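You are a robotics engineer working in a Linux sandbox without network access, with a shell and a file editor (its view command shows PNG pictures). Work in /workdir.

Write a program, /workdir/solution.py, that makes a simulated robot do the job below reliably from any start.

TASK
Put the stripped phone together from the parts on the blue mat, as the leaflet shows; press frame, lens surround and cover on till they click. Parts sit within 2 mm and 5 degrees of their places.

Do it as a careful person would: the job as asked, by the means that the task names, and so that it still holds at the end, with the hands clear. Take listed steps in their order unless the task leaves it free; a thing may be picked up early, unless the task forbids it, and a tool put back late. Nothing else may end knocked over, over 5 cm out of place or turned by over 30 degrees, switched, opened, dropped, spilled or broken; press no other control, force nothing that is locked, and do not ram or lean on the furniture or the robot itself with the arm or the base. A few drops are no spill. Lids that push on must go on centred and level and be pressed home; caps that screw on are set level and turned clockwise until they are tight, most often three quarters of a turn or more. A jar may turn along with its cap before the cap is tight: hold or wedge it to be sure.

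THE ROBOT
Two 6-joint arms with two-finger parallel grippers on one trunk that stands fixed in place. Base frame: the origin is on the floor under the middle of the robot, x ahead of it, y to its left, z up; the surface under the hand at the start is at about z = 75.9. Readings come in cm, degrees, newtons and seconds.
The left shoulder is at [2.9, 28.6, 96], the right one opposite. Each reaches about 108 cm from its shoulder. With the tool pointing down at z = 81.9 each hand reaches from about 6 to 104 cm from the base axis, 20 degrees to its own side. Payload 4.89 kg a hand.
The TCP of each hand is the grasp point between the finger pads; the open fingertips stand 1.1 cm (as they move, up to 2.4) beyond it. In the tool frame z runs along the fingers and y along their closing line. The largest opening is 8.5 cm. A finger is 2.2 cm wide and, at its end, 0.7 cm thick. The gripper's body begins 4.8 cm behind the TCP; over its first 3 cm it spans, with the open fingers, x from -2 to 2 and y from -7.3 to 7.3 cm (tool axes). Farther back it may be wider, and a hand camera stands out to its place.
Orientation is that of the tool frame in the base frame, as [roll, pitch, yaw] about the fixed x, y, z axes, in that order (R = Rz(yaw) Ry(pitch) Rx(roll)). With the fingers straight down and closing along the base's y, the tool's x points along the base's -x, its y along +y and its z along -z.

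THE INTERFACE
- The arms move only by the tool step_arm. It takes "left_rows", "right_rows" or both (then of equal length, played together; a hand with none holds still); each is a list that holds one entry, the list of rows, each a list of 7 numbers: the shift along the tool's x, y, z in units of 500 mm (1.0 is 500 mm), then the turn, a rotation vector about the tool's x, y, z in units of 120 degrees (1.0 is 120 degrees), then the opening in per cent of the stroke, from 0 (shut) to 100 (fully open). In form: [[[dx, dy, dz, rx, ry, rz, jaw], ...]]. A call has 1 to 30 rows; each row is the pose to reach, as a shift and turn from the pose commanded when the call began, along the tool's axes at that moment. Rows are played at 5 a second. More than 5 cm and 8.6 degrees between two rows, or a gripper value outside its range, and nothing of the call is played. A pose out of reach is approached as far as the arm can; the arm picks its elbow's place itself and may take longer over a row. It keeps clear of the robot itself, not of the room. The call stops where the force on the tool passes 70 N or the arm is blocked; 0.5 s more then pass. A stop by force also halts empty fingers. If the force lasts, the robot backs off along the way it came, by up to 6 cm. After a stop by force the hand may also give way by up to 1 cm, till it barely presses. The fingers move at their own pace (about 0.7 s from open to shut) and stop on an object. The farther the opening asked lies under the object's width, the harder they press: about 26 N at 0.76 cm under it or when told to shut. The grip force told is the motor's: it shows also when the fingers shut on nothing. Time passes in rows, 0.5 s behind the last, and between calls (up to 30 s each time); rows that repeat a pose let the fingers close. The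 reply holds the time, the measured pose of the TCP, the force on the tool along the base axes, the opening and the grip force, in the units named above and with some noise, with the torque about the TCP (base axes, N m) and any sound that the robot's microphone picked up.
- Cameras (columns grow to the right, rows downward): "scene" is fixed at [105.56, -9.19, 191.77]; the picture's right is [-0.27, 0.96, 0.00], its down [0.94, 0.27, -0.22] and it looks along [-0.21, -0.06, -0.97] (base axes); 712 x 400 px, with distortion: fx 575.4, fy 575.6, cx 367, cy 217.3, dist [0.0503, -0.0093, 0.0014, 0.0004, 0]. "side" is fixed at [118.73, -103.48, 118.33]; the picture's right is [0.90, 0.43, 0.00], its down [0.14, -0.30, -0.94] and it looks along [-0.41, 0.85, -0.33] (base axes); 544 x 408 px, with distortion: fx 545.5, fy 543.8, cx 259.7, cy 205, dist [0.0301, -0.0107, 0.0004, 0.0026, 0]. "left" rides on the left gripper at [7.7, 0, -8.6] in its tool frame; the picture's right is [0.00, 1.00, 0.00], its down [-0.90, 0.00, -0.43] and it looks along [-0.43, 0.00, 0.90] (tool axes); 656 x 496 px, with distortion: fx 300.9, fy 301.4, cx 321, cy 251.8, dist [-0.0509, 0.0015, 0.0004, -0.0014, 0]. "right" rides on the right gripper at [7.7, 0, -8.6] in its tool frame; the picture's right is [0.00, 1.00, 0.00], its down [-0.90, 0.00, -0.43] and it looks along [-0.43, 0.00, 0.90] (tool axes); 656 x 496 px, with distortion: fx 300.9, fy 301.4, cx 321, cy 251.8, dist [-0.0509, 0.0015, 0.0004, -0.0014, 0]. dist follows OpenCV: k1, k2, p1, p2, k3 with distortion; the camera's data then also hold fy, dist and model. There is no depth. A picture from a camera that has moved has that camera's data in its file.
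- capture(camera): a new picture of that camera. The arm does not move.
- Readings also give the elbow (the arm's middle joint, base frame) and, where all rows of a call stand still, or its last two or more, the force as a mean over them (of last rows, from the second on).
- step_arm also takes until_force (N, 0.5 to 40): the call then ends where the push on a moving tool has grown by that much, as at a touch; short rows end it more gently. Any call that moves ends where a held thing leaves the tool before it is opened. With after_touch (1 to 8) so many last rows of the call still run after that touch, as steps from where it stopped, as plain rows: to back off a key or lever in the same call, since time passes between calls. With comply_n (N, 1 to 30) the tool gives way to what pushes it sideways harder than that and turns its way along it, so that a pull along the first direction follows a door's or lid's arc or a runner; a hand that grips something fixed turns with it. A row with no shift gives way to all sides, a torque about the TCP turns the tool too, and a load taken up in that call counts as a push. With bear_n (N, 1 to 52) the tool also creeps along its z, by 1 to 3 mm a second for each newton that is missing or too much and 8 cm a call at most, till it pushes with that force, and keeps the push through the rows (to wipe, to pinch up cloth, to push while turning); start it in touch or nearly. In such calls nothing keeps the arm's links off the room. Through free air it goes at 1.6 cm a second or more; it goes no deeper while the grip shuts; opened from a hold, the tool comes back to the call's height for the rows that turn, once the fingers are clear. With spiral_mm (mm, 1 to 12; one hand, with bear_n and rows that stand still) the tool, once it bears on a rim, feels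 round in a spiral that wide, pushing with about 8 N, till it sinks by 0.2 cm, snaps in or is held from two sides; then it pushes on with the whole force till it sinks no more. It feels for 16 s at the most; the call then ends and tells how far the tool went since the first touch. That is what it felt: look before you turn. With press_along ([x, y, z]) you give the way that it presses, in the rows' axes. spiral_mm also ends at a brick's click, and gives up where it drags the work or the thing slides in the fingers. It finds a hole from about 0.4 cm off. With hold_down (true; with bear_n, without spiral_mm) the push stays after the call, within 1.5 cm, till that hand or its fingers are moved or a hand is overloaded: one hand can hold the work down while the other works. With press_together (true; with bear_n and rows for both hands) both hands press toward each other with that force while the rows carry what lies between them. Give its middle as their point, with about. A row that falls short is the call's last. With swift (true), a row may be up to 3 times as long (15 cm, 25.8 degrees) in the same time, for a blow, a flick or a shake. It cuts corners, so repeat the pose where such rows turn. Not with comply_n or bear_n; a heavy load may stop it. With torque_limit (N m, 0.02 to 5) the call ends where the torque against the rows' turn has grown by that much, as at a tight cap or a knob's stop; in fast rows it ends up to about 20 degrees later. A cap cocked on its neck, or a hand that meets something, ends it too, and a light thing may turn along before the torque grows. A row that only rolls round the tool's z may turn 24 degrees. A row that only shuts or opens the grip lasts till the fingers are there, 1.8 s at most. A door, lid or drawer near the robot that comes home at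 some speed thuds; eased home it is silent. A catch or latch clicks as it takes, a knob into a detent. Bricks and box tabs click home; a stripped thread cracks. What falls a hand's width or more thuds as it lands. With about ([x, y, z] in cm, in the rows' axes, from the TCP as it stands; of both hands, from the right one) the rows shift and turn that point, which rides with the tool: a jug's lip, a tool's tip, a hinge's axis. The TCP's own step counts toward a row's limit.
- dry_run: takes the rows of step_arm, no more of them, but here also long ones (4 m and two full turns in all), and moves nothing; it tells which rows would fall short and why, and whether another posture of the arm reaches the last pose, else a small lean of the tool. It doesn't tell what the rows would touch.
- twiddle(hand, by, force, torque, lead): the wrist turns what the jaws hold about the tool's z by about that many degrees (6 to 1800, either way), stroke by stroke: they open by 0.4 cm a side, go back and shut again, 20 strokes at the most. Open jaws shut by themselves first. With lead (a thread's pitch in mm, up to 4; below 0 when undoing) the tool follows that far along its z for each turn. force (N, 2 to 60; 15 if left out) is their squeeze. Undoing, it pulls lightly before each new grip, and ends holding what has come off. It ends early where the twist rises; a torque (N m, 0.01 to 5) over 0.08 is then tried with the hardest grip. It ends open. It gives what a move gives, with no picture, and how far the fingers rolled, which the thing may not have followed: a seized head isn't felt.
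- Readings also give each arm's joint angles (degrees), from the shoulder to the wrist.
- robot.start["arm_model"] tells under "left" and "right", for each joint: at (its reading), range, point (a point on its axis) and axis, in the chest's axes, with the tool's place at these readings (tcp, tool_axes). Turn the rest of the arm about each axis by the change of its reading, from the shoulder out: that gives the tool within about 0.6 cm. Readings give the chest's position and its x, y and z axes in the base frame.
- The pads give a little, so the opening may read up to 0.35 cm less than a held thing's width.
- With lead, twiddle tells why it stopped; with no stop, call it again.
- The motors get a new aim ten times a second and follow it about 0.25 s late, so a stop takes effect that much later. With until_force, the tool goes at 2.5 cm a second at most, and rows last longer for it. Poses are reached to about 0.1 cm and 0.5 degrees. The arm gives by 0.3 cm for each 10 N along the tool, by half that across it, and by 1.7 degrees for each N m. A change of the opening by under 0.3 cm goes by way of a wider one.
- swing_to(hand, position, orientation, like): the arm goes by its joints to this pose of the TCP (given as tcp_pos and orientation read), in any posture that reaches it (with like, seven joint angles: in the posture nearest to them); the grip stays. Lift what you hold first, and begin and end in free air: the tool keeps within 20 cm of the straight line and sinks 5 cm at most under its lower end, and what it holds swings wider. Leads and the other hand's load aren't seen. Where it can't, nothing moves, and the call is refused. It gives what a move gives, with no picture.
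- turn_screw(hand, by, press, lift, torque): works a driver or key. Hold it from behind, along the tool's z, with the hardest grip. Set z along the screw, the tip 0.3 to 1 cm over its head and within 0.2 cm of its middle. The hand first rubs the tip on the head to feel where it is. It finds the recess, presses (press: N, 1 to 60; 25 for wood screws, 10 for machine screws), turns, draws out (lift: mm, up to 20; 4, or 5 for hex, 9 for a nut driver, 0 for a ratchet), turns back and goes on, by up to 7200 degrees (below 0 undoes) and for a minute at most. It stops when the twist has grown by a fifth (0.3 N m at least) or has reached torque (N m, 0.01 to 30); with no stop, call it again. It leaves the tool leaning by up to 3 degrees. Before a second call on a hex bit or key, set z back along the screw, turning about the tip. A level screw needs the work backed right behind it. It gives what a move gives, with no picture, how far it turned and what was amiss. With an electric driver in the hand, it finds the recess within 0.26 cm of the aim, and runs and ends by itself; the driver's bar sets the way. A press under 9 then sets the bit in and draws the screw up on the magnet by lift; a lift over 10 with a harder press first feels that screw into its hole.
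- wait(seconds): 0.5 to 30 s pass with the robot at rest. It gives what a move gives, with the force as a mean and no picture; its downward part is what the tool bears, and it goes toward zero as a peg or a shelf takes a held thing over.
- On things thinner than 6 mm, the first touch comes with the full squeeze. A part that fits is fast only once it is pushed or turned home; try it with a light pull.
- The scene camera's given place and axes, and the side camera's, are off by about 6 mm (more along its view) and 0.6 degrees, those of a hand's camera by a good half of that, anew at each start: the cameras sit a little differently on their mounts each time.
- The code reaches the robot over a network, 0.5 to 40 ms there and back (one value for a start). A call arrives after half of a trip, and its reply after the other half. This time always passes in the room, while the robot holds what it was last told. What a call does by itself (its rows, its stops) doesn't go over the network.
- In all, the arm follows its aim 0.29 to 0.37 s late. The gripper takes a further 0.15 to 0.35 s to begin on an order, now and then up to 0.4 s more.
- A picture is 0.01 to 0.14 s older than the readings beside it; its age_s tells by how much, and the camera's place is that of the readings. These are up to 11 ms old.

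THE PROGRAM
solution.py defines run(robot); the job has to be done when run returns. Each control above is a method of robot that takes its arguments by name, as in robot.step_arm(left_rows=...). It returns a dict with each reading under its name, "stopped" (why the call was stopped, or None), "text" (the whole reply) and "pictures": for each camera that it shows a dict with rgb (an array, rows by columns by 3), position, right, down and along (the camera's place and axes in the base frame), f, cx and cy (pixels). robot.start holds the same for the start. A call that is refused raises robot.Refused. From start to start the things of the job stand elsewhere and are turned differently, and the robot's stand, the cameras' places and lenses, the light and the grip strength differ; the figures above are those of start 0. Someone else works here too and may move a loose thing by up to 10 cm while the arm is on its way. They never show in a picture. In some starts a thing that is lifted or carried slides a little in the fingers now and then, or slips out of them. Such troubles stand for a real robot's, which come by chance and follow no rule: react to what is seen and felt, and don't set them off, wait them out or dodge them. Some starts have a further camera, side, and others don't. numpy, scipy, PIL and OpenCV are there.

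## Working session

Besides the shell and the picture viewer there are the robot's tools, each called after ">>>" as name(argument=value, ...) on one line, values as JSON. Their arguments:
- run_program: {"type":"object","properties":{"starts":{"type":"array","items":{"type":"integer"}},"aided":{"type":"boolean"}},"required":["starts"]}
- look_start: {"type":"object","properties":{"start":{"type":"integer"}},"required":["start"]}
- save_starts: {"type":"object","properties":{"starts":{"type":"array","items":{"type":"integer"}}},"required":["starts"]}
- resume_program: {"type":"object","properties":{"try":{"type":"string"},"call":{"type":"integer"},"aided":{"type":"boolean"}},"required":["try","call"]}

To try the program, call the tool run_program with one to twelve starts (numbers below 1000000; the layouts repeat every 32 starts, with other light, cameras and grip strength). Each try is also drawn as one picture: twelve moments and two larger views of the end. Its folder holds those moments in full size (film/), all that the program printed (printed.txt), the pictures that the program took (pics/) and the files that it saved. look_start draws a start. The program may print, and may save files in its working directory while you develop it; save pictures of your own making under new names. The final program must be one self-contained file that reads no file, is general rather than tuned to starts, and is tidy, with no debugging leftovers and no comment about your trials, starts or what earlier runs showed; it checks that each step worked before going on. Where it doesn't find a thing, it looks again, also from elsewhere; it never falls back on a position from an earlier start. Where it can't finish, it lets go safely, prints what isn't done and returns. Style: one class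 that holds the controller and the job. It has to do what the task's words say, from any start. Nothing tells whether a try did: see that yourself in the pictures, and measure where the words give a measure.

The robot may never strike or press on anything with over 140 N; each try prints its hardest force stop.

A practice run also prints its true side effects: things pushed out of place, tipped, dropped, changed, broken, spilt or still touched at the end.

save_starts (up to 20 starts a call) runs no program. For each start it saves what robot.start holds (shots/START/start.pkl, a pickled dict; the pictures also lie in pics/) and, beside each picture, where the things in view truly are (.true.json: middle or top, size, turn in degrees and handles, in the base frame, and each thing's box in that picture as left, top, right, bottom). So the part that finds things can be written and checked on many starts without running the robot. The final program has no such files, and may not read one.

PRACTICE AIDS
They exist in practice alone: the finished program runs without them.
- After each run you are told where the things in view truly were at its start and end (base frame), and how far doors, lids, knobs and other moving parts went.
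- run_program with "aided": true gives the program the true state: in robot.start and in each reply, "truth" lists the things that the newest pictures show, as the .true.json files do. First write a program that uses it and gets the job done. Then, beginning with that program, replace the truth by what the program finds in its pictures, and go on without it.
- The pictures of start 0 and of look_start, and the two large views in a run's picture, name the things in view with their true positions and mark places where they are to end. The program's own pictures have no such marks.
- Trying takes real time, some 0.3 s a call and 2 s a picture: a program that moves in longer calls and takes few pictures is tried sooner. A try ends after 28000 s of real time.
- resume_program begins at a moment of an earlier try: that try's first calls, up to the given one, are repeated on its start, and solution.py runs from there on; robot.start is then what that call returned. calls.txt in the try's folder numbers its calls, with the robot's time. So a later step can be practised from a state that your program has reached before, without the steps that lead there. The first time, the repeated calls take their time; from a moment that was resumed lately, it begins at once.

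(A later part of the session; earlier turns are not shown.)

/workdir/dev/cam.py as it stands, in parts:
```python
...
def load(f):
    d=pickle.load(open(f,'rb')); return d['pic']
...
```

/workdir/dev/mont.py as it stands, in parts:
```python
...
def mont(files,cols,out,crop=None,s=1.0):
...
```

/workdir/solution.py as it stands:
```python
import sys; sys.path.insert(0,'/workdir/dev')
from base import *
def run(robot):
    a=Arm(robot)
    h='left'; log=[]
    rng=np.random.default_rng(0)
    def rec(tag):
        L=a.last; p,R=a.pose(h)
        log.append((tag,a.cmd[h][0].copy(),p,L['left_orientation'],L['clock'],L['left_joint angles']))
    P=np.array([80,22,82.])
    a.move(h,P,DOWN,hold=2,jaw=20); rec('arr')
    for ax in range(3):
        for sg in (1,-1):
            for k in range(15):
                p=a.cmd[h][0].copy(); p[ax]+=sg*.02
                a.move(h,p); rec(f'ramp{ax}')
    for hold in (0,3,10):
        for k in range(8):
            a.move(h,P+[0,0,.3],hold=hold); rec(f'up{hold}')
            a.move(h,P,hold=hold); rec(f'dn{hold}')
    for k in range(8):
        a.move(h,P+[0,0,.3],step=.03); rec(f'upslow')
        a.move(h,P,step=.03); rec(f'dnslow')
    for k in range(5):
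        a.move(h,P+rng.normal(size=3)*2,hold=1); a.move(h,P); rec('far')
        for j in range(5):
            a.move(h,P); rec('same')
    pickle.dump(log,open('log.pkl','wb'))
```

```bash
cat /tmp/bash_jobs.1000/ff9442456a8d/stdout | tail -40; cat /tmp/bash_jobs.1000/ff9442456a8d/rc; ps aux | grep python | head; ls /workdir /workdir/dev /workdir/runs
```

```text
agent     1842  0.0  0.0   4320  2672 ?        S    19:56   0:00 grep python
/workdir:
dev
pics
runs
shots
solution.py
start0

/workdir/dev:
__pycache__
ba.py
base.py
cam.py
corr5.npy
job.py
kin.py
matches.pkl
measure.py
mont.py
show.py

/workdir/runs:
002_start1
004_start0
005_start5
006_start5
007_start5cat: /tmp/bash_jobs.1000/ff9442456a8d/rc: No such file or directory
```

```bash
cat /workdir/dev/job.py
```

```text
"""Rebuilds the stripped phone on the blue mat with the left arm and its camera.

Lengths are in cm, angles in degrees, poses are 4 x 4 matrices in the base frame. In the frame of a
part, x points to the top end of the phone, y to its left, and the origin is the middle of its underside.
"""
from collections import namedtuple

import cv2
import numpy as np
from scipy.spatial.transform import Rotation

# A rounded rectangle at height z on a part: a flat "mark", the rim of a "hole" or the outline of a "body".
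Shape = namedtuple("Shape", "kind x y half_x half_y radius z colour")
# base: the part that carries it; seat: its place there; rim: how high above the seat its pocket begins;
# bite: how far down its sides the fingertips reach; turns: how many ways round it looks the same;
# presses: the spots (x, y, z) where it is pushed home; clicks: whether it snaps in.
Part = namedtuple("Part", "name shapes base seat rim bite turns presses clicks",
                  defaults=(None, None, 0.3, 0.12, 1, (), False))
View = namedtuple("View", "rgb lens camera tool opening")

BLUE, SHADE, BLACK, DARK = (52, 122, 192), (30, 80, 140), (35, 36, 42), (62, 65, 74)
GREY, SILVER, GOLD, CREAM = (140, 148, 158), (195, 203, 210), (205, 180, 105), (190, 198, 165)

CHASSIS = Part("chassis", (
    Shape("mark", 0, 0, 7.96, 3.56, 0.8, 0.3, GREY),
    Shape("mark", -0.85, 0, 4.1, 2.8, 0.2, 0, DARK),
    Shape("mark", -0.85, -1.5, 3.52, 0.565, 0.15, 0, CREAM),
    Shape("mark", -0.85, 1.5, 3.52, 0.565, 0.15, 0, CREAM),
    Shape("mark", 5.7, -0.8, 1.3, 1.7, 0.2, 0, (200, 130, 70)),
    Shape("mark", 4.86, 2.0, 0.4, 0.4, 0.4, 0, BLACK),
    Shape("mark", 6.61, 2.0, 0.5, 0.5, 0.5, 0, BLACK),
    Shape("mark", -6.05, -2.69, 0.4, 0.4, 0.4, 0, DARK),
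    Shape("mark", -6.5, 2.3, 0.8, 0.8, 0.2, 0, (85, 88, 98))))
BOARD = Part("logic board", (
    Shape("body", 0, 0, 2.0, 3.335, 0.6, 0.2, (35, 85, 130)),
    Shape("mark", 0, 2.0, 1.9, 1.01, 0.3, 0.22, BLACK),
    Shape("hole", -0.87, 2.0, 0.64, 0.64, 0.03, 0.22, SHADE),
    Shape("hole", 0.88, 2.0, 0.745, 0.745, 0.03, 0.22, SHADE),
    Shape("mark", 0.54, -2.05, 0.95, 0.845, 0.03, 0.29, SILVER),
    Shape("mark", 0.09, -0.15, 1.3, 0.845, 0.03, 0.29, SILVER),
    Shape("mark", -1.57, -1.9, 0.2, 0.69, 0.03, 0.29, CREAM)),
    CHASSIS, (5.745, 0, 0), bite=0.11, presses=((0, -0.15, 0.29),))
SMALL_CAMERA = Part("small camera", (
    Shape("body", 0, 0, 0.595, 0.595, 0.1, 0.32, BLACK),),
    BOARD, (-0.87, 2.0, 0), rim=0.21, turns=4, presses=((0, 0, 0.35),))
LARGE_CAMERA = Part("large camera", (
    Shape("body", 0, 0, 0.705, 0.705, 0.12, 0.34, (115, 125, 130)),
    Shape("mark", 0, 0, 0.555, 0.555, 0.555, 0.365, BLACK)),
    BOARD, (0.88, 2.0, 0), rim=0.21, turns=4, presses=((0, 0, 0.37),))
SOCKET = Part("socket board", (
    Shape("body", 0, 0, 1.145, 1.41, 0.15, 0.2, (45, 110, 70)),
    Shape("mark", -0.79, 0.4, 0.34, 0.41, 0.03, 0.355, SILVER),
    Shape("mark", 0.8, -0.1, 0.195, 0.9, 0.03, 0.33, SILVER),
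    Shape("mark", -0.71, -0.8, 0.19, 0.19, 0.03, 0.32, GOLD)),
    CHASSIS, (-6.6, -0.375, 0), bite=0.11, presses=((0, 0, 0.36),))
MOTOR = Part("vibration motor", (
    Shape("body", 0, 0, 0.62, 0.62, 0.2, 0.37, GOLD),),
    CHASSIS, (-6.05, -2.69, 0), bite=0.15, turns=4, presses=((0, 0, 0.39),))
SPEAKER = Part("loudspeaker", (
    Shape("body", 0, 0, 1.145, 1.02, 0.1, 0.37, DARK),
    Shape("mark", 0.3, 0, 0.605, 0.75, 0.03, 0.39, SILVER)),
    CHASSIS, (-6.6, 2.32, 0), bite=0.15, presses=((0, 0, 0.39),))
BATTERY = Part("battery", (
    Shape("body", 0, 0, 4.28, 2.935, 0.2, 0.39, (48, 50, 58)),
    Shape("mark", 3.98, 0, 0.3, 2.92, 0.03, 0.395, (215, 185, 55))),
    CHASSIS, (-0.85, 0, 0), bite=0.18, presses=((0, 0, 0.39),))
FRAME = Part("inner frame", (
    Shape("body", 0, 0, 8.2, 3.8, 1.0, 0.62, (55, 75, 115)),
    Shape("mark", 0, 0, 8.03, 3.63, 0.85, 0.625, (115, 155, 210)),
    Shape("hole", -1.0, 0, 4.595, 3.63, 0.03, 0.625, SHADE),
    Shape("hole", 5.745, 2.0, 1.735, 1.085, 0.05, 0.625, SHADE),
    Shape("mark", 5.2, -1.0, 0.8, 1.3, 0.2, 0.635, DARK),
    Shape("mark", -7.0, -1.98, 0.355, 0.61, 0.05, 0.635, (185, 205, 230))),
    CHASSIS, (0, 0, -0.1), rim=0.4, bite=0.3, presses=((5.2, -0.5, 0.63), (-6.7, 0, 0.63)), clicks=True)
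SURROUND = Part("lens surround", (
    Shape("body", 0, 0, 1.95, 1.3, 0.6, 0.38, (105, 115, 135)),
    Shape("mark", 0, 0, 1.75, 1.1, 0.45, 0.4, (25, 26, 30)),
    Shape("mark", 0.84, 0, 0.735, 0.735, 0.735, 0.435, (95, 125, 170)),
    Shape("mark", 0.84, 0, 0.5, 0.5, 0.5, 0.435, DARK),
    Shape("mark", -0.105, -0.645, 0.17, 0.17, 0.17, 0.4, SILVER)),
    FRAME, (5.745, 2.0, 0.52), rim=0.1, bite=0.15, presses=((0, 0, 0.44),), clicks=True)
COVER = Part("cover", (
    Shape("body", 0, 0, 8.12, 3.72, 1.0, 0.11, (40, 135, 125)),
    Shape("hole", 5.75, 2.0, 1.99, 1.335, 0.6, 0.11, SHADE)),
    FRAME, (0, 0, 0.62), rim=0.0, bite=0.13, presses=((0, 0, 0.11), (5.5, -1.5, 0.11), (-6, 0, 0.11)), clicks=True)
LEAFLET = (BOARD, SMALL_CAMERA, LARGE_CAMERA, SOCKET, MOTOR, SPEAKER, BATTERY, FRAME, SURROUND, COVER)

# Heights against the floor of the chassis: the mat, and the pads on it that hold the parts.
MAT_LEVEL, PAD_LEVEL = -1.62, -0.82
MAT_HALF = np.array([12.5, 30.0])
STROKE = 8.5
FINGER_HALF, FINGER_THICK = 1.1, 0.75
SQUEEZE = 0.8
STIFFNESS = 22.0
DOWN = np.diag([-1.0, 1.0, -1.0, 1.0])
LEVEL = (1.0, 1.0, 1e-3, 1e-3, 1e-3, 10.0)
FREE = (1.0, 1.0, 1.0, 10.0, 10.0, 10.0)


class PhoneRebuild:
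    """The arm's controller, the vision and the job."""

    def __init__(self, robot):
        self.robot = robot
        self.reading = robot.start
        self.bias = np.zeros(3)
        self.bias_samples = []
        self.aim = self.tool()
        self.opening = STROKE
        self.mount = self.shift(7.68, 0, -8.58) @ self.turn(y=-25.47) @ self.turn(z=90)
        self.mount_fix = np.eye(4)
        self.table = robot.start["chest position"][2] - 20.0
        self.poses = {}
        self.done = []
        self.mat = None
        self.clicks = 0

    # ---- geometry

    @staticmethod
    def shift(x=0.0, y=0.0, z=0.0):
        pose = np.eye(4)
        pose[:3, 3] = x, y, z
        return pose

    @staticmethod
    def turn(x=0.0, y=0.0, z=0.0):
        pose = np.eye(4)
        pose[:3, :3] = Rotation.from_rotvec([x, y, z], degrees=True).as_matrix()
        return pose

    @classmethod
    def motion(cls, step):
        return cls.shift(*step[:3]) @ cls.turn(*step[3:])

    @staticmethod
    def offset(pose, goal):
        """Shift and rotation vector from pose to goal, along the axes of pose."""
        change = np.linalg.inv(pose) @ goal
        return np.r_[change[:3, 3], Rotation.from_matrix(change[:3, :3]).as_rotvec(degrees=True)]

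    @staticmethod
    def apply(pose, points):
        return np.asarray(points, float) @ pose[:3, :3].T + pose[:3, 3]

    @staticmethod
    def yaw(pose):
        return np.degrees(np.arctan2(pose[1, 0] - pose[0, 1], pose[0, 0] + pose[1, 1]))

    @staticmethod
    def tilt(pose):
        return np.degrees(np.arccos(min(1.0, abs(pose[2, 2]))))

    @classmethod
    def levelled(cls, pose, z=None):
        return cls.shift(pose[0, 3], pose[1, 3], pose[2, 3] if z is None else z) @ cls.turn(z=cls.yaw(pose))

    @staticmethod
    def fingertip(opening):
        """How far the fingertips stand beyond the TCP."""
        return float(np.interp(opening, (0, 1.25, 2.5, 3.4, 4.25, 5.1, 5.95, 6.7, 7.5, 8.5),
                               (2.37, 2.43, 2.40, 2.33, 2.21, 2.07, 1.90, 1.70, 1.45, 1.08)))

    # ---- the arm

    def tool(self):
        pose = self.shift(*(np.array(self.reading["left_tcp_pos"]) + self.bias))
        pose[:3, :3] = Rotation.from_euler("xyz", self.reading["left_orientation"], degrees=True).as_matrix()
        return pose

    def width(self):
        return self.reading["left_grip_width"]

    def push(self):
        """The upward force on the tool."""
        return self.reading.get("left_mean force", self.reading["left_force"])[2]

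    def slack(self, pose):
        """How much farther the arm could stretch at this pose of the tool; below 0 it is out of reach."""
        model = self.robot.start["arm_model"]["left"]
        points, axes = np.array(model["point"]), np.array(model["axis"])
        aside = abs((points[5] - points[0]) @ axes[1])
        links = sum(np.linalg.norm(np.cross(points[b] - points[a], axes[1])) for a, b in ((1, 3), (3, 4)))
        wrist_link = abs((points[6] - points[5]) @ axes[5])
        hand = abs((np.array(model["tcp"]) - points[5]) @ axes[6])
        wrist = self.apply(pose, (0, 0, -hand)) - points[0] - self.robot.start["chest position"]
        heading = np.arctan2(wrist[1], wrist[0]) + np.arcsin(min(1.0, aside / np.hypot(*wrist[:2])))
        ahead = np.array([np.cos(heading), np.sin(heading), 0.0])
        link = np.cross((ahead[1], -ahead[0], 0.0), pose[:3, 2])
        wrist -= wrist_link * link / np.linalg.norm(link)
        return links - np.hypot(wrist @ ahead, wrist[2])

    def twist(self, pose):
        """The turn of the tool about its axis, counted within the range of the last joint, and its lean."""
        twist = (self.yaw(pose @ DOWN) + 205) % 360 - 205
        return twist, Rotation.from_matrix((pose @ DOWN @ self.turn(z=-twist))[:3, :3]).as_rotvec(degrees=True)

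    def line(self, start, goal, step):
        (twist0, lean0), (twist1, lean1) = self.twist(start), self.twist(goal)
        travel = goal[:3, 3] - start[:3, 3]
        angle = abs(twist1 - twist0) + np.linalg.norm(lean1 - lean0)
        count = max(1, int(np.ceil(max(np.linalg.norm(travel) / step, angle / 7.5))))
        return [self.shift(*(start[:3, 3] + share * travel)) @ self.turn(*(lean0 + share * (lean1 - lean0)))
                @ self.turn(z=twist0 + share * (twist1 - twist0)) @ DOWN
                for share in np.arange(1, count + 1) / count]

    def go(self, *goals, opening=None, step=2.0, rest=1):
        """Moves through the goals in straight lines. Tells whether the arm got through unhindered."""
        if opening is not None:
            self.opening = float(np.clip(opening, 0, STROKE))
        path = [self.aim]
        for goal in goals:
            path += self.line(path[-1], goal, step)
        path = path[1:] + [path[-1]] * rest
        for first in range(0, len(path), 30):
            chunk = path[first:first + 30]
            rows = [[*(self.offset(self.aim, pose) / (50, 50, 50, 120, 120, 120)).tolist(),
                     100 * self.opening / STROKE] for pose in chunk]
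            self.reading = self.robot.step_arm(left_rows=[rows])
            self.clicks += self.reading["text"].lower().count("click")
            self.aim = chunk[-1]
            if self.reading["stopped"] or "out of reach" in self.reading["text"]:
                self.aim = self.tool()
                return False
        return True

    def grip(self, opening):
        return self.go(opening=opening, rest=5)

    def travel(self, goal, opening=None):
        """Goes to the goal with the fingertips above everything on the mat."""
        safe = self.mat[2, 3] + 4.4
        rise, over = (self.shift(z=max(0.0, safe - pose[2, 3])) @ pose for pose in (self.aim, goal))
        if opening is not None and rise[2, 3] > self.aim[2, 3] + 0.1 and not self.go(rise, rest=0):
            return False
        return self.go(rise, over, goal, opening=opening)

    def settle(self, goal, across, along, tries=12):
        """The joints stick and slip, so the goal is approached anew till the reading is near enough."""
        trim = np.zeros(3)
        for attempt in range(tries):
            error = goal[:3, 3] - self.tool()[:3, 3]
            ease = 1 + max(0, attempt - 5) / 4
            if np.abs(error[:2]).max() < across * ease and abs(error[2]) < along * ease:
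                return True
            trim += 0.4 * error if attempt else 0
            target = self.shift(*trim) @ goal
            self.go(self.shift(z=0.2) @ target, target, step=0.3)
        return False

    def feel(self, force, depth):
        """Goes down till the tool bears the force, by depth at the most. Gives the fingertips' height."""
        lowest = self.tool()[2, 3] - depth
        for _ in range(40):
            if self.push() > 0.8 * force or self.tool()[2, 3] < lowest:
                break
            step = 0.15 if self.push() < 1.2 else min(0.5, (force - self.push()) / STIFFNESS + 0.03)
            if not self.go(self.shift(z=-step) @ self.aim, step=0.15, rest=3):
                break
        return self.tool()[2, 3] - self.fingertip(self.width())

    # ---- pictures

    def view_of(self, picture, on_hand):
        camera = self.shift(*picture["position"])
        left, _, right = np.linalg.svd(np.column_stack([picture[axis] for axis in ("right", "down", "along")]))
        camera[:3, :3] = left @ right
        lens = (picture["f"], picture.get("fy", picture["f"]), picture["cx"], picture["cy"],
                *picture.get("dist", np.zeros(5)))
        tool = camera @ np.linalg.inv(self.mount) if on_hand else None
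        return View(np.asarray(picture["rgb"], np.float32), lens, camera, tool, self.width())

    def look(self):
        view = self.view_of(self.robot.capture(camera="left")["pictures"]["left"], True)
        self.bias_samples.append(view.tool[:3, 3] - self.reading["left_tcp_pos"])
        bias = np.median(self.bias_samples[-7:], axis=0)
        self.aim = self.shift(*(bias - self.bias)) @ self.aim
        self.bias = bias
        return view

    def eye(self, view):
        return view.camera if view.tool is None else view.camera @ self.mount_fix

    def project(self, view, points, eye=None):
        eye = self.eye(view) if eye is None else eye
        local = (points - eye[:3, 3]) @ eye[:3, :3]
        depth = np.maximum(local[..., 2], 1e-3)
        x, y = np.clip(local[..., 0] / depth, -2, 2), np.clip(local[..., 1] / depth, -2, 2)
        fx, fy, cx, cy, k1, k2, p1, p2, k3 = view.lens
        r2 = x * x + y * y
        gain = 1 + r2 * (k1 + r2 * (k2 + r2 * k3))
        return np.stack([fx * (x * gain + 2 * p1 * x * y + p2 * (r2 + 2 * x * x)) + cx,
                         fy * (y * gain + p1 * (r2 + 2 * y * y) + 2 * p2 * x * y) + cy], axis=-1)

    def visible(self, view, points):
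        """Which points lie in the picture and not behind the gripper."""
        pixels = self.project(view, points)
        seen = ((pixels > 4) & (pixels < np.array(view.rgb.shape[1::-1]) - 5)).all(axis=-1)
        if view.tool is None:
            return seen
        to_tool = np.linalg.inv(view.tool)
        eye = self.apply(to_tool, self.eye(view)[:3, 3])
        ray = self.apply(to_tool, points) - eye
        for plane in (FINGER_HALF, 0.0, -FINGER_HALF):
            share = (plane - eye[0]) / np.minimum(ray[..., 0], -1e-6)
            aside = np.abs(eye[1] + share * ray[..., 1]) - view.opening / 2
            height = self.fingertip(view.opening) - eye[2] - share * ray[..., 2]
            outside = FINGER_THICK + 0.1 + np.interp(height, (0.7, 0.9, 2.5, 3.5), (0, 0.8, 1.2, 6))
            finger = (height > -0.08) & (aside > -0.06) & (aside < outside)
            seen &= ~((share < 1.02) & (finger | (height > 4.4)))
        return seen

    # ---- finding parts

    @staticmethod
    def outline(part):
        """Points along the edges of a part: place, outward normal, and index of the shape."""
        spacing = np.clip(part.shapes[0].half_x / 14, 0.06, 0.2)
        rows = []
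        for index, shape in enumerate(part.shapes):
            half = np.array([shape.half_x, shape.half_y])
            if shape.radius >= half.max():
                normals = [(np.cos(angle), np.sin(angle)) for angle in np.arange(20) * np.pi / 10]
                spots = [half * normal for normal in normals]
            else:
                spots, normals = [], []
                for normal in np.array([(1, 0), (0, 1), (-1, 0), (0, -1)]):
                    side = np.abs(normal[::-1])
                    length = half @ side - max(shape.radius, 0.08)
                    for along in np.linspace(-length, length, max(2, int(2 * length / spacing))):
                        spots.append(half * normal + along * side)
                        normals.append(normal)
            rows += [(shape.x + x, shape.y + y, shape.z, *normal, 0, index) for (x, y), normal in zip(spots, normals)]
        rows = np.array(rows)
        return rows[:, :3], rows[:, 3:6], rows[:, 6].astype(int)

    def contour(self, part, pose, view):
        """The edge points of a part that this view shows: a body's near sides show their lower edge."""
        points, normals, index = self.outline(part)
        sight = self.apply(np.linalg.inv(pose), self.eye(view)[:3, 3]) - points
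        facing = (sight * normals).sum(axis=1) / np.abs(sight[:, 2])
        kind = np.array([shape.kind for shape in part.shapes])[index]
        keep = ~((kind == "hole") & (facing < -0.15))
        if part.name not in self.done:
            points[(kind == "body") & (facing > 0), 2] = 0
        else:
            keep &= ~((kind == "body") & (facing > 0.15))
        for other in LEAFLET:
            if other.name in self.done and self.covers(other, part):
                place, body = self.seat_in(other, part), other.shapes[0]
                keep &= (np.abs(points[:, :2] - place[:2]) > (body.half_x + 0.1, body.half_y + 0.1)).any(axis=1)
        keep &= self.visible(view, self.apply(pose, points))
        return points[keep], normals[keep]

    @staticmethod
    def covers(other, part):
        return other.base is part or (other.base.base is part and part is not None)

    @staticmethod
    def seat_in(other, part):
        return np.add(other.seat, 0 if other.base is part else other.base.seat)

    def edges(self, view, pose, points, normals, reach):
        """Searches the picture across each edge point. Gives pixel, direction and whether an edge is there."""
        pixels = self.project(view, self.apply(pose, points))
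        along = self.project(view, self.apply(pose, points + 0.01 * np.cross((0, 0, 1), normals))) - pixels
        along /= np.linalg.norm(along, axis=1, keepdims=True) + 1e-9
        across = along[:, ::-1] * (1, -1)
        steps = np.arange(-reach - 1, reach + 1.01, 0.25)
        grid = (pixels[:, None, None] + steps[:, None, None] * across[:, None, None]
                + np.array([-1.0, 0, 1])[:, None] * along[:, None, None]).astype(np.float32)
        samples = cv2.remap(view.rgb, grid.reshape(len(pixels), -1, 2), None, cv2.INTER_CUBIC)
        profile = samples.reshape(len(pixels), len(steps), 3, 3).mean(axis=2)
        slope = np.linalg.norm(profile[:, 6:] - profile[:, :-6], axis=2)
        before, here, after, steps = slope[:, :-2], slope[:, 1:-1], slope[:, 2:], steps[4:-4]
        worth = np.sqrt(here) * np.exp(-0.5 * (steps / reach) ** 2) * ((here >= before) & (here > after))
        pick = np.arange(len(pixels)), worth.argmax(axis=1)
        bend = np.minimum(before[pick] - 2 * here[pick] + after[pick], -1e-6)
        distance = steps[pick[1]] + 0.125 * (before[pick] - after[pick]) / bend
        found = (worth[pick] > 0) & (here[pick] > 7)
        return pixels + np.where(found, distance, 0)[:, None] * across, across, found

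    def misfit(self, sightings, pose, mount_fix):
        return np.concatenate([
            ((self.project(view, self.apply(pose, points), view.camera if view.tool is None else view.camera @ mount_fix)
              - pixels) * across).sum(axis=1) for view, points, pixels, across in sightings])

    def fit(self, part, pose, views, spread, reaches=(4, 2.5, 1.5, 1.5), calibrate=False):
        """Fits a part's pose (and the camera's mount) to the edges. Gives it and the share of edges met."""
        prior = np.r_[spread, (0.5, 0.5, 0.5, 0.5, 0.5, 0.5) if calibrate else ()]
        state, start, start_fix, share = np.zeros(len(prior)), pose, self.mount_fix, 0.0

        def unpack(values):
            return start @ self.motion(values[:6]), start_fix @ self.motion(values[6:]) if calibrate else start_fix

        for reach in reaches:
            sightings, total = [], 0
            for view in views:
                points, normals = self.contour(part, pose, view)
                if len(points):
                    pixels, across, found = self.edges(view, pose, points, normals, reach)
                    sightings.append((view, points[found], pixels[found], across[found]))
                    total += len(points)
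            if sum(len(sighting[1]) for sighting in sightings) < 10:
                return pose, 0.0
            for _ in range(4):
                error = self.misfit(sightings, *unpack(state))
                slopes = np.column_stack([(self.misfit(sightings, *unpack(state + 1e-3 * unit)) - error) / 1e-3
                                          for unit in np.eye(len(state))])
                weight = 1 / (1 + (error / (0.25 * reach)) ** 2) ** 2
                state -= np.linalg.solve((slopes.T * weight) @ slopes + np.diag(prior ** -2.0),
                                         (slopes.T * weight) @ error + state / prior ** 2)
            pose, self.mount_fix = unpack(state)
            share = (np.abs(self.misfit(sightings, pose, self.mount_fix)) < 0.7).sum() / total
        return pose, share

    def drawing(self, part, yaw, scale):
        """A part from above: its colours, its mask, and the two channels of its edges' doubled directions."""
        body = part.shapes[0]
        size = int(np.hypot(body.half_x, body.half_y) / scale) + 2
        spin = self.turn(z=yaw)
        spots = (np.moveaxis(np.mgrid[-size:size + 1, -size:size + 1], 0, -1) * scale) @ spin[:2, :2]
        colours, mask = np.zeros((*spots.shape[:2], 3), np.float32), np.zeros(spots.shape[:2], np.float32)
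        for shape in part.shapes:
            beyond = np.abs(spots - (shape.x, shape.y)) - (shape.half_x, shape.half_y) + shape.radius
            outside = np.linalg.norm(np.maximum(beyond, 0), axis=-1) + np.minimum(beyond.max(axis=-1), 0) - shape.radius
            cover = np.clip(0.5 - outside / scale, 0, 1).astype(np.float32)
            colours += cover[..., None] * (np.float32(shape.colour) - colours)
            if shape is body:
                mask = np.float32(outside < -scale)
            elif shape.kind == "hole":
                mask *= 1 - cover
        points, normals, _ = self.outline(part)
        cells = np.rint(self.apply(spin, points)[:, :2] / scale).astype(int) + size
        doubled = 2 * (np.arctan2(normals[:, 1], normals[:, 0]) + np.radians(yaw))
        edges = np.zeros((*mask.shape, 2), np.float32)
        np.add.at(edges, tuple(cells.T), np.column_stack([np.cos(doubled), np.sin(doubled)]) / len(points))
        return colours, mask / mask.sum(), edges

    def search(self, part, view, centre, reach, yaws=None):
        """Looks for a part that lies level within reach of the centre. Gives the best (score, pose) pairs."""
        body = part.shapes[0]
        radius = np.hypot(body.half_x, body.half_y)
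        scale = max(np.clip(radius / 22, 0.07, 0.25), np.linalg.norm(self.eye(view)[:3, 3] - centre) / view.lens[0] / 1.3)
        half = np.ceil((np.broadcast_to(reach, 2) + radius) / scale).astype(int) + 2
        cells = np.moveaxis(np.mgrid[-half[0]:half[0] + 1, -half[1]:half[1] + 1], 0, -1) * scale
        ground = np.dstack([cells + centre[:2], np.full(cells.shape[:2], centre[2] + body.z)])
        blur = 0.4 * scale * view.lens[0] / np.linalg.norm(self.eye(view)[:3, 3] - centre)
        image = cv2.remap(cv2.GaussianBlur(view.rgb, (0, 0), blur), self.project(view, ground).astype(np.float32),
                          None, cv2.INTER_LINEAR) * self.exposure(view)
        seen = np.float32(self.visible(view, ground))
        dx, dy = (cv2.Sobel(image, cv2.CV_32F, *order) / 8 for order in ((0, 1), (1, 0)))
        xx, yy, xy = ((a * b).sum(axis=2) for a, b in ((dx, dx), (dy, dy), (dx, dy)))
        directions = np.dstack([xx - yy, 2 * xy]) * (seen / (xx + yy + 150))[..., None]
        image *= seen[..., None]
        squares = np.dstack([-2 * image, (image ** 2).sum(axis=2), seen])
        if yaws is None:
            yaws = np.arange(0, 360 / part.turns, np.clip(np.degrees(2 * scale / radius), 4, 10))
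        best, best_yaw = np.full(seen.shape, -1.0, np.float32), np.zeros(seen.shape)
        for yaw in yaws:
            colours, mask, edges = self.drawing(part, yaw, scale)
            weights = np.dstack([colours, np.ones_like(mask), (colours ** 2).sum(axis=2)]) * mask[..., None]
            shown = self.correlate(seen[..., None], mask[..., None])
            distance = np.maximum(self.correlate(squares, weights), 0) / np.maximum(shown, 0.05)
            score = self.correlate(directions, edges) / np.maximum(shown, 0.7) / (1 + distance / 110 ** 2)
            score[shown < 0.4] = -1
            best_yaw[score > best] = yaw
            best = np.maximum(best, score)
        best[(np.abs(cells) > reach).any(axis=2)] = -1
        found = []
        for _ in range(3):
            cell = np.unravel_index(best.argmax(), best.shape)
            if best[cell] > 0.12:
                found.append((float(best[cell]),
                              self.shift(*(centre[:2] + cells[cell]), centre[2]) @ self.turn(z=best_yaw[cell])))
            best[np.linalg.norm(cells - cells[cell], axis=2) < body.half_y] = -1
        return found

    @staticmethod
    def correlate(image, kernel):
        return sum(cv2.filter2D(np.ascontiguousarray(image[..., channel]), -1, np.ascontiguousarray(kernel[..., channel]),
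                                borderType=cv2.BORDER_CONSTANT) for channel in range(image.shape[2]))

    @staticmethod
    def exposure(view):
        """The gain that gives the mat its usual brightness."""
        red, green, blue = view.rgb[::4, ::4].reshape(-1, 3).T
        mat = (blue > 1.25 * green) & (green > 1.5 * red) & (blue > 70)
        if mat.sum() < 100:
            return 1.0
        return float(np.clip((BLUE[1] + BLUE[2]) / np.percentile((green + blue)[mat], 60), 0.6, 1.8))
```

```bash
cat /tmp/t1.py
```

```text
import sys,time,pickle,types; sys.path.insert(0,'/workdir/dev')
from job import *
from kin import truth
np.set_printoptions(suppress=True,precision=2)
for s in range(32):
    st=pickle.load(open(f'/workdir/shots/{s}/start.pkl','rb')); J=PhoneRebuild(types.SimpleNamespace(start=st))
    T=truth(s); c=np.array(T['inner frame']['centre'][:2])-[0,12.8]
    out=[]
    for cam in ('scene','left'):
        v=J.view_of(st['pictures'][cam],cam=='left'); t=time.time()
        f=J.search(CHASSIS,v,np.array([75,10,78.1]),(30,45))
        out.append(cam+' '+' '.join(f'{sc:.2f}' for sc,p in f)+(f' {f[0][1][:2,3]-c} {J.yaw(f[0][1]):.0f}' if f else '')+f' {time.time()-t:.1f}s')
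    print(s,*out,sep=' | ')
```

```bash
kill -- -$(cat /tmp/bash_jobs.1000/ff9442456a8d/pid); sleep 1; cd /workdir; cat dev/kin.py | head -80; cat dev/cam.py; cat dev/show.py; cat dev/mont.py; ls pics | head -80
```

```text
import numpy as np, json, glob, pickle
from scipy.spatial.transform import Rotation as Rot
DOWN = np.array([[-1.,0,0],[0,1,0],[0,0,-1]])
def Rz(a): return Rot.from_euler('z',a,degrees=True).as_matrix()
def Ry(a): return Rot.from_euler('y',a,degrees=True).as_matrix()
def Rx(a): return Rot.from_euler('x',a,degrees=True).as_matrix()
def truth(s):
    T={}
    for f in glob.glob(f'/workdir/shots/{s}/pics/*.true.json'):
        for t in json.load(open(f))['things']: T[t['name']]=t
    return T
def ik(h,p,R):
    sg=1 if h=='left' else -1
    B=np.array([6,42.*sg,96]); z=R[:,2]; W2=p-24.2*z; d=W2-B
    r=np.hypot(d[0],d[1]); psi=np.arctan2(d[1],d[0])+sg*np.arcsin(13.4/r)
    e=np.array([np.cos(psi),np.sin(psi),0]); n=np.array([np.sin(psi),-np.cos(psi),0])*sg  # toward the middle
    u=np.cross(n,z)*sg; u/=np.linalg.norm(u)
    W1=W2-10*u; F=W1-12.7*n; a,b=(F-B)@e,F[2]-96; L=np.hypot(a,b)
    slack=81.7-L
    if slack<0: return slack,None
    al=np.arccos((42.5**2+L*L-39.2**2)/(2*42.5*L))+np.arctan2(b,a)
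    E=B+42.5*(np.cos(al)*e+[0,0,np.sin(al)])+.7*n
    caps=[(E,F,3.9),(F-2*n,W1,4.1),(W1-1*u,W2,4.1),(W2-2*z,p-13*z,4.1),(p-13*z,p-8.5*z,4.0),
          (p-4*z-5.3*R[:,1],p-4*z+5.3*R[:,1],2.0),(p+R@[7.7,-1,-9.6],p+R@[7.7,1,-9.6],2.2)]
    return slack,caps
def leafpts(lf):
    R=Rz(lf['yaw']); c=np.array([*lf['centre'][:2],75.9])
    X,T=np.meshgrid(np.linspace(-21,21,22),np.linspace(0,1,14))
    P=np.stack([X,-9.65+13.8*T,26.5*T],-1).reshape(-1,3)
    return P@R.T+c
def clear(caps,P):
    m=1e9
    for a,b,r in caps:
        t=np.clip((P-a)@(b-a)/((b-a)@(b-a)),0,1); m=min(m,np.linalg.norm(P-a-t[:,None]*(b-a),axis=1).min()-r)
    return m
import numpy as np, cv2, pickle, glob
from scipy.spatial.transform import Rotation as Rot
from scipy.optimize import least_squares
def load(f):
    d=pickle.load(open(f,'rb')); return d['pic']
def campose(pic,corr=np.zeros(6)):
    R=np.array([pic['right'],pic['down'],pic['along']],float).T
    u,_,vt=np.linalg.svd(R); R=u@vt
    return np.array(pic['position'])+R@corr[:3], R@Rot.from_rotvec(np.radians(corr[3:6])).as_matrix()
def project(pic,P,corr=np.zeros(6)):
    c,R=campose(pic,corr)
    q=(np.asarray(P,float)-c)@R
    z=np.maximum(q[...,2],1e-3)
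    x=q[...,0]/z; y=q[...,1]/z
    k1,k2,p1,p2,k3=pic['dist']; r2=np.minimum(x*x+y*y,4)
    f,fy,cx,cy=pic['f'],pic['fy'],pic['cx'],pic['cy']
    if len(corr)>6:
        f*=1+corr[6]; fy*=1+corr[6]; cx+=corr[7]; cy+=corr[8]; k1+=corr[9]
    g=1+r2*(k1+r2*(k2+r2*k3))
    return np.stack([f*(x*g+2*p1*x*y+p2*(r2+2*x*x))+cx, fy*(y*g+p1*(r2+2*y*y)+2*p2*x*y)+cy],-1)
def ortho(pic,x0,x1,y0,y1,z,res,corr=np.zeros(6),img=None):
    # rows: x grows downward; columns: y grows to the right
    X,Y=np.meshgrid(np.arange(x0,x1,res),np.arange(y0,y1,res),indexing='ij')
    uv=project(pic,np.stack([X,Y,np.full_like(X,z)],-1),corr).astype(np.float32)
    return cv2.remap(pic['rgb'] if img is None else img,uv[...,0],uv[...,1],cv2.INTER_CUBIC),uv
import sys; sys.path.insert(0,'/workdir/dev')
from cam import *
from mont import mont
def grid(o,x0,y0,res,step=1.0):
    o=np.ascontiguousarray(o[:,:,::-1])
    H,W=o.shape[:2]
    for x in np.arange(np.ceil(x0/step)*step,x0+H*res,step):
        r=int(round((x-x0)/res)); cv2.line(o,(0,r),(12,r),(0,0,255),1); cv2.line(o,(W-12,r),(W,r),(0,0,255),1); cv2.putText(o,f'{x:g}',(13,r+4),0,.4,(0,255,255),1)
    for y in np.arange(np.ceil(y0/step)*step,y0+W*res,step):
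        c=int(round((y-y0)/res)); cv2.line(o,(c,0),(c,12),(0,0,255),1); cv2.line(o,(c,H-12),(c,H),(0,0,255),1); cv2.putText(o,f'{y:g}',(c-6,24),0,.4,(0,255,255),1)
    return o
def view(run,k,c,box,z,res,corr,gamma=1):
    p=load(glob.glob(f'{run}/v{k:03d}*.pkl')[0])
    o,_=ortho(p,c[0]+box[0],c[0]+box[1],c[1]+box[2],c[1]+box[3],z,res,corr)
    if gamma!=1: o=(255*(o/255.)**gamma).astype(np.uint8)
    o=grid(o,box[0],box[2],res)
    cv2.putText(o,f'{k} cam {np.round(campose(p,corr)[0]-[c[0],c[1],z],1)}',(40,o.shape[0]-16),0,.45,(0,255,0),1)
    return o
import sys,cv2,glob,numpy as np
def mont(files,cols,out,crop=None,s=1.0):
    ims=[]
    for f in files:
        im=cv2.imread(f) if isinstance(f,str) else f
        if crop: im=im[crop[1]:crop[3],crop[0]:crop[2]]
        if s!=1: im=cv2.resize(im,None,fx=s,fy=s,interpolation=cv2.INTER_CUBIC if s>1 else cv2.INTER_AREA)
        im=im.copy()
        if isinstance(f,str): cv2.putText(im,f.split('/')[-1][:-4],(4,14),0,0.5,(0,255,255),1)
        ims.append(im)
    H=max(i.shape[0] for i in ims); W=max(i.shape[1] for i in ims)
    ims=[cv2.copyMakeBorder(i,0,H-i.shape[0],0,W-i.shape[1],0) for i in ims]
    while len(ims)%cols: ims.append(np.zeros_like(ims[0]))
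    cv2.imwrite(out,np.vstack([np.hstack(ims[i:i+cols]) for i in range(0,len(ims),cols)]))
a.png
b.png
c.png
fing.png
l0.png
l1.png
l2.png
l3.png
l4.png
l5.png
scenes0.png
scenes1.png
t0.png
t9.png
```

View /workdir/start0/pics/000_scene.png

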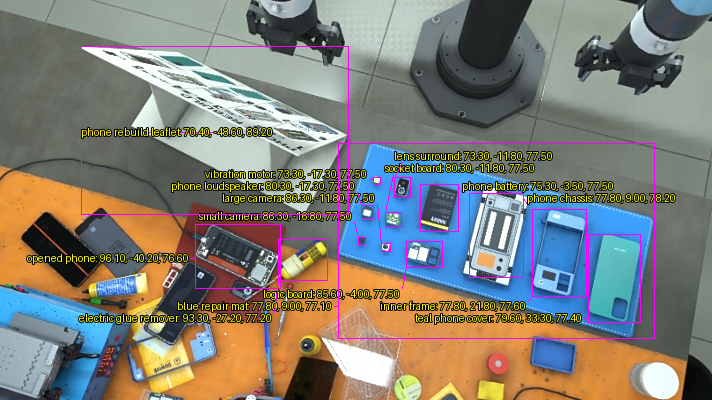

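```bash
cd /workdir; python3 -c "
import json
t=json.load(open('shots/5/pics/000_scene.true.json')) if __import__('os').path.exists('shots/5/pics/000_scene.true.json') else None
print(json.dumps(t)[:3500])
"; ls shots/5 shots/5/pics; ls runs/005_start5 | head -20
```

```text
{"time_s": 0.0, "things": [{"name": "logic board", "centre": [80.6, 11.0, 77.5], "size": [6.7, 4.0, 0.3], "yaw": -90.0, "tilt": 0, "foot_top_z": [77.3, 77.6], "box": [363, 259, 400, 290]}, {"name": "large camera", "centre": [81.3, 3.2, 77.5], "size": [1.4, 1.4, 0.4], "yaw": -90.0, "tilt": 0, "foot_top_z": [77.3, 77.7], "box": [341, 255, 350, 264]}, {"name": "small camera", "centre": [81.3, -1.8, 77.5], "size": [1.2, 1.2, 0.4], "yaw": -90.0, "tilt": 0, "foot_top_z": [77.3, 77.7], "box": [320, 244, 328, 252]}, {"name": "socket board", "centre": [75.3, 3.2, 77.5], "size": [2.8, 2.3, 0.4], "yaw": -90.0, "tilt": 0, "foot_top_z": [77.3, 77.7], "box": [352, 227, 369, 243]}, {"name": "phone loudspeaker", "centre": [75.3, -2.3, 77.5], "size": [2.0, 2.3, 0.4], "yaw": -90.0, "tilt": 0, "foot_top_z": [77.3, 77.7], "box": [330, 216, 343, 230]}, {"name": "vibration motor", "centre": [68.3, -2.3, 77.5], "size": [1.2, 1.2, 0.4], "yaw": -90.0, "tilt": 0, "foot_top_z": [77.3, 77.7], "box": [350, 192, 358, 200]}, {"name": "phone battery", "centre": [70.3, 11.5, 77.5], "size": [5.9, 8.6, 0.4], "yaw": -90.0, "tilt": 0, "foot_top_z": [77.3, 77.7], "box": [385, 210, 430, 258]}, {"name": "inner frame", "centre": [72.8, 36.8, 77.6], "size": [7.6, 16.4, 0.6], "yaw": -90.0, "tilt": 0, "foot_top_z": [77.3, 77.9], "box": [483, 261, 552, 351]}, {"name": "lens surround", "centre": [68.3, 3.2, 77.5], "size": [2.6, 3.9, 0.5], "yaw": -90.0, "tilt": 0, "foot_top_z": [77.3, 77.8], "box": [369, 198, 386, 216]}, {"name": "teal phone cover",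 "centre": [74.6, 48.3, 77.4], "size": [7.4, 16.2, 0.1], "yaw": -90.0, "tilt": 0, "foot_top_z": [77.3, 77.4], "box": [537, 299, 605, 391]}, {"name": "phone rebuild leaflet", "centre": [66.2, -33.6, 89.2], "size": [42.0, 19.3, 26.5], "yaw": -99.0, "tilt": 0, "foot_top_z": [75.9, 102.4], "box": [103, 8, 337, 213]}, {"name": "phone chassis", "centre": [72.8, 24.0, 78.2], "size": [7.6, 16.4, 0.5], "yaw": -90.0, "tilt": 0, "foot_top_z": [77.9, 78.4], "box": [424, 231, 492, 316]}, {"name": "blue repair mat", "centre": [72.8, 24.0, 77.1], "size": [60.0, 25.0, 2.4], "yaw": -90.0, "tilt": 0, "foot_top_z": [75.9, 78.3], "box": [298, 162, 624, 411]}, {"name": "electric glue remover", "centre": [88.3, -12.2, 77.2], "size": [10.1, 3.6, 2.5], "yaw": -38.0, "tilt": 0, "foot_top_z": [76.0, 78.5], "box": [236, 237, 288, 269]}, {"name": "opened phone", "centre": [91.1, -25.2, 76.6], "size": [7.4, 16.0, 0.7], "yaw": -9.0, "tilt": 0, "foot_top_z": [76.2, 76.9], "box": [162, 201, 241, 271]}, {"name": "charging port", "centre": [89.9, -32.7, 76.7], "moves": "slides", "axis": [-0.15, -0.99, 0.0], "now": -0.0, "shut_open": [0.0, 0.0]}]}
shots/5:
pics
start.pkl

shots/5/pics:
000_left.json
000_left.png
000_left.true.json
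000_right.json
000_right.png
000_right.true.json
000_scene.json
000_scene.png
000_scene.true.json
000_side.json
000_side.png
000_side.true.json
calls.txt
film
film.png
pics
printed.txt
solution.py
v000_a.pkl
v000_a.png
v001_a.pkl
v001_a.png
v002_a.pkl
v002_a.png
v003_a.pkl
v003_a.png
v004_a.pkl
v004_a.png
v005_a.pkl
v005_a.png
v006_a.pkl
v006_a.png
```

```bash
cd /workdir; ls runs/005_start5/*.png | head -60; cat runs/005_start5/solution.py | head -60; python3 -c "
import sys; sys.path.insert(0,'dev')
from mont import mont
import glob
f=sorted(glob.glob('runs/005_start5/v*.png'))
mont(f[:50:2],5,'pics/a.png',s=0.55)
"
```

```text
runs/005_start5/film.png
runs/005_start5/v000_a.png
runs/005_start5/v001_a.png
runs/005_start5/v002_a.png
runs/005_start5/v003_a.png
runs/005_start5/v004_a.png
runs/005_start5/v005_a.png
runs/005_start5/v006_a.png
runs/005_start5/v007_a.png
runs/005_start5/v008_a.png
runs/005_start5/v009_a.png
runs/005_start5/v010_a.png
runs/005_start5/v011_a.png
runs/005_start5/v012_b.png
runs/005_start5/v013_b.png
runs/005_start5/v014_b.png
runs/005_start5/v015_b.png
runs/005_start5/v016_b.png
runs/005_start5/v017_b.png
runs/005_start5/v018_b.png
runs/005_start5/v019_b.png
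runs/005_start5/v020_b.png
runs/005_start5/v021_y90.png
runs/005_start5/v022_y90.png
runs/005_start5/v023_y90.png
runs/005_start5/v024_y90.png
runs/005_start5/v025_y90.png
runs/005_start5/v026_y90.png
runs/005_start5/v027_y90.png
runs/005_start5/v028_y90.png
runs/005_start5/v029_y90.png
runs/005_start5/v030_y90.png
runs/005_start5/v031_y90.png
runs/005_start5/v032_y90.png
runs/005_start5/v033_y-90.png
runs/005_start5/v034_y-90.png
runs/005_start5/v035_y-90.png
runs/005_start5/v036_y-90.png
runs/005_start5/v037_y-90.png
runs/005_start5/v038_y-90.png
runs/005_start5/v039_y-90.png
runs/005_start5/v040_y-90.png
runs/005_start5/v041_y-90.png
runs/005_start5/v042_low.png
runs/005_start5/v043_low.png
runs/005_start5/v044_low.png
runs/005_start5/v045_low.png
runs/005_start5/v046_low.png
runs/005_start5/v047_hi.png
runs/005_start5/v048_hi.png
runs/005_start5/v049_hi.png
import sys; sys.path.insert(0,'/workdir/dev')
from base import *
def run(robot):
    a=Arm(robot)
    T={t['name']:t for t in robot.start['truth']}
    m=np.array(T['phone chassis']['centre']); m[2]=0
    h='left'
    k=[0]
    def view(tag,dx,dy,z,yaw=0,pitch=0,roll=0):
        R=Rz(yaw)@Ry(pitch)@Rx(roll)@DOWN
        r=a.move(h,m+[dx,dy,z],R,hold=2)
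        if 'out of reach' in r['text']: print(tag,'out of reach')
        a.snap(h,f'v{k[0]:03d}_{tag}'); k[0]+=1
    a.move(h,m+[-5,0,92],DOWN)
    for dy in (24.3,12.8,0):
        for dx in (-5,0,5,10):
            view('a',dx,dy,80.6)
    for dx,dy in [(10,-12.8),(5,-12.5),(0,-12.5),(-2,-20.8),(5,-20.8),(10,-20.8),(10,-25.8),(5,-26),(-2,-26)]:
        view('b',dx,dy,80.6)
    a.move(h,m+[0,-20,84],DOWN)
    for yaw in (90,-90):
        s=1 if yaw>0 else -1
        if yaw<0: a.move(h,m+[0,12,84],DOWN)
        pts=[(8.5,-23),(2.5,-23),(-4.5,-23),(-2.5,-12.5),(7.8,-13),(6,0),(0,0),(-6,0),(-6,12.8),(6,12.8),(7,24.3),(-4,24.3)]
        if yaw<0: pts=pts[::-1][:9]
        for dx,dy in pts:
            view(f'y{yaw}',dx,dy+2*s,80.6,yaw)
    a.move(h,m+[0,-10,86],DOWN)
    for dx,dy in [(-12,-23),(-12,-12),(-15,0),(-15,12.8),(-14,24)]:
        view('low',dx,dy,81.5,0,-35)
    a.move(h,m+[-5,0,92],DOWN)
    for dy in (-15,0,15):
        view('hi',3,dy,92)
```

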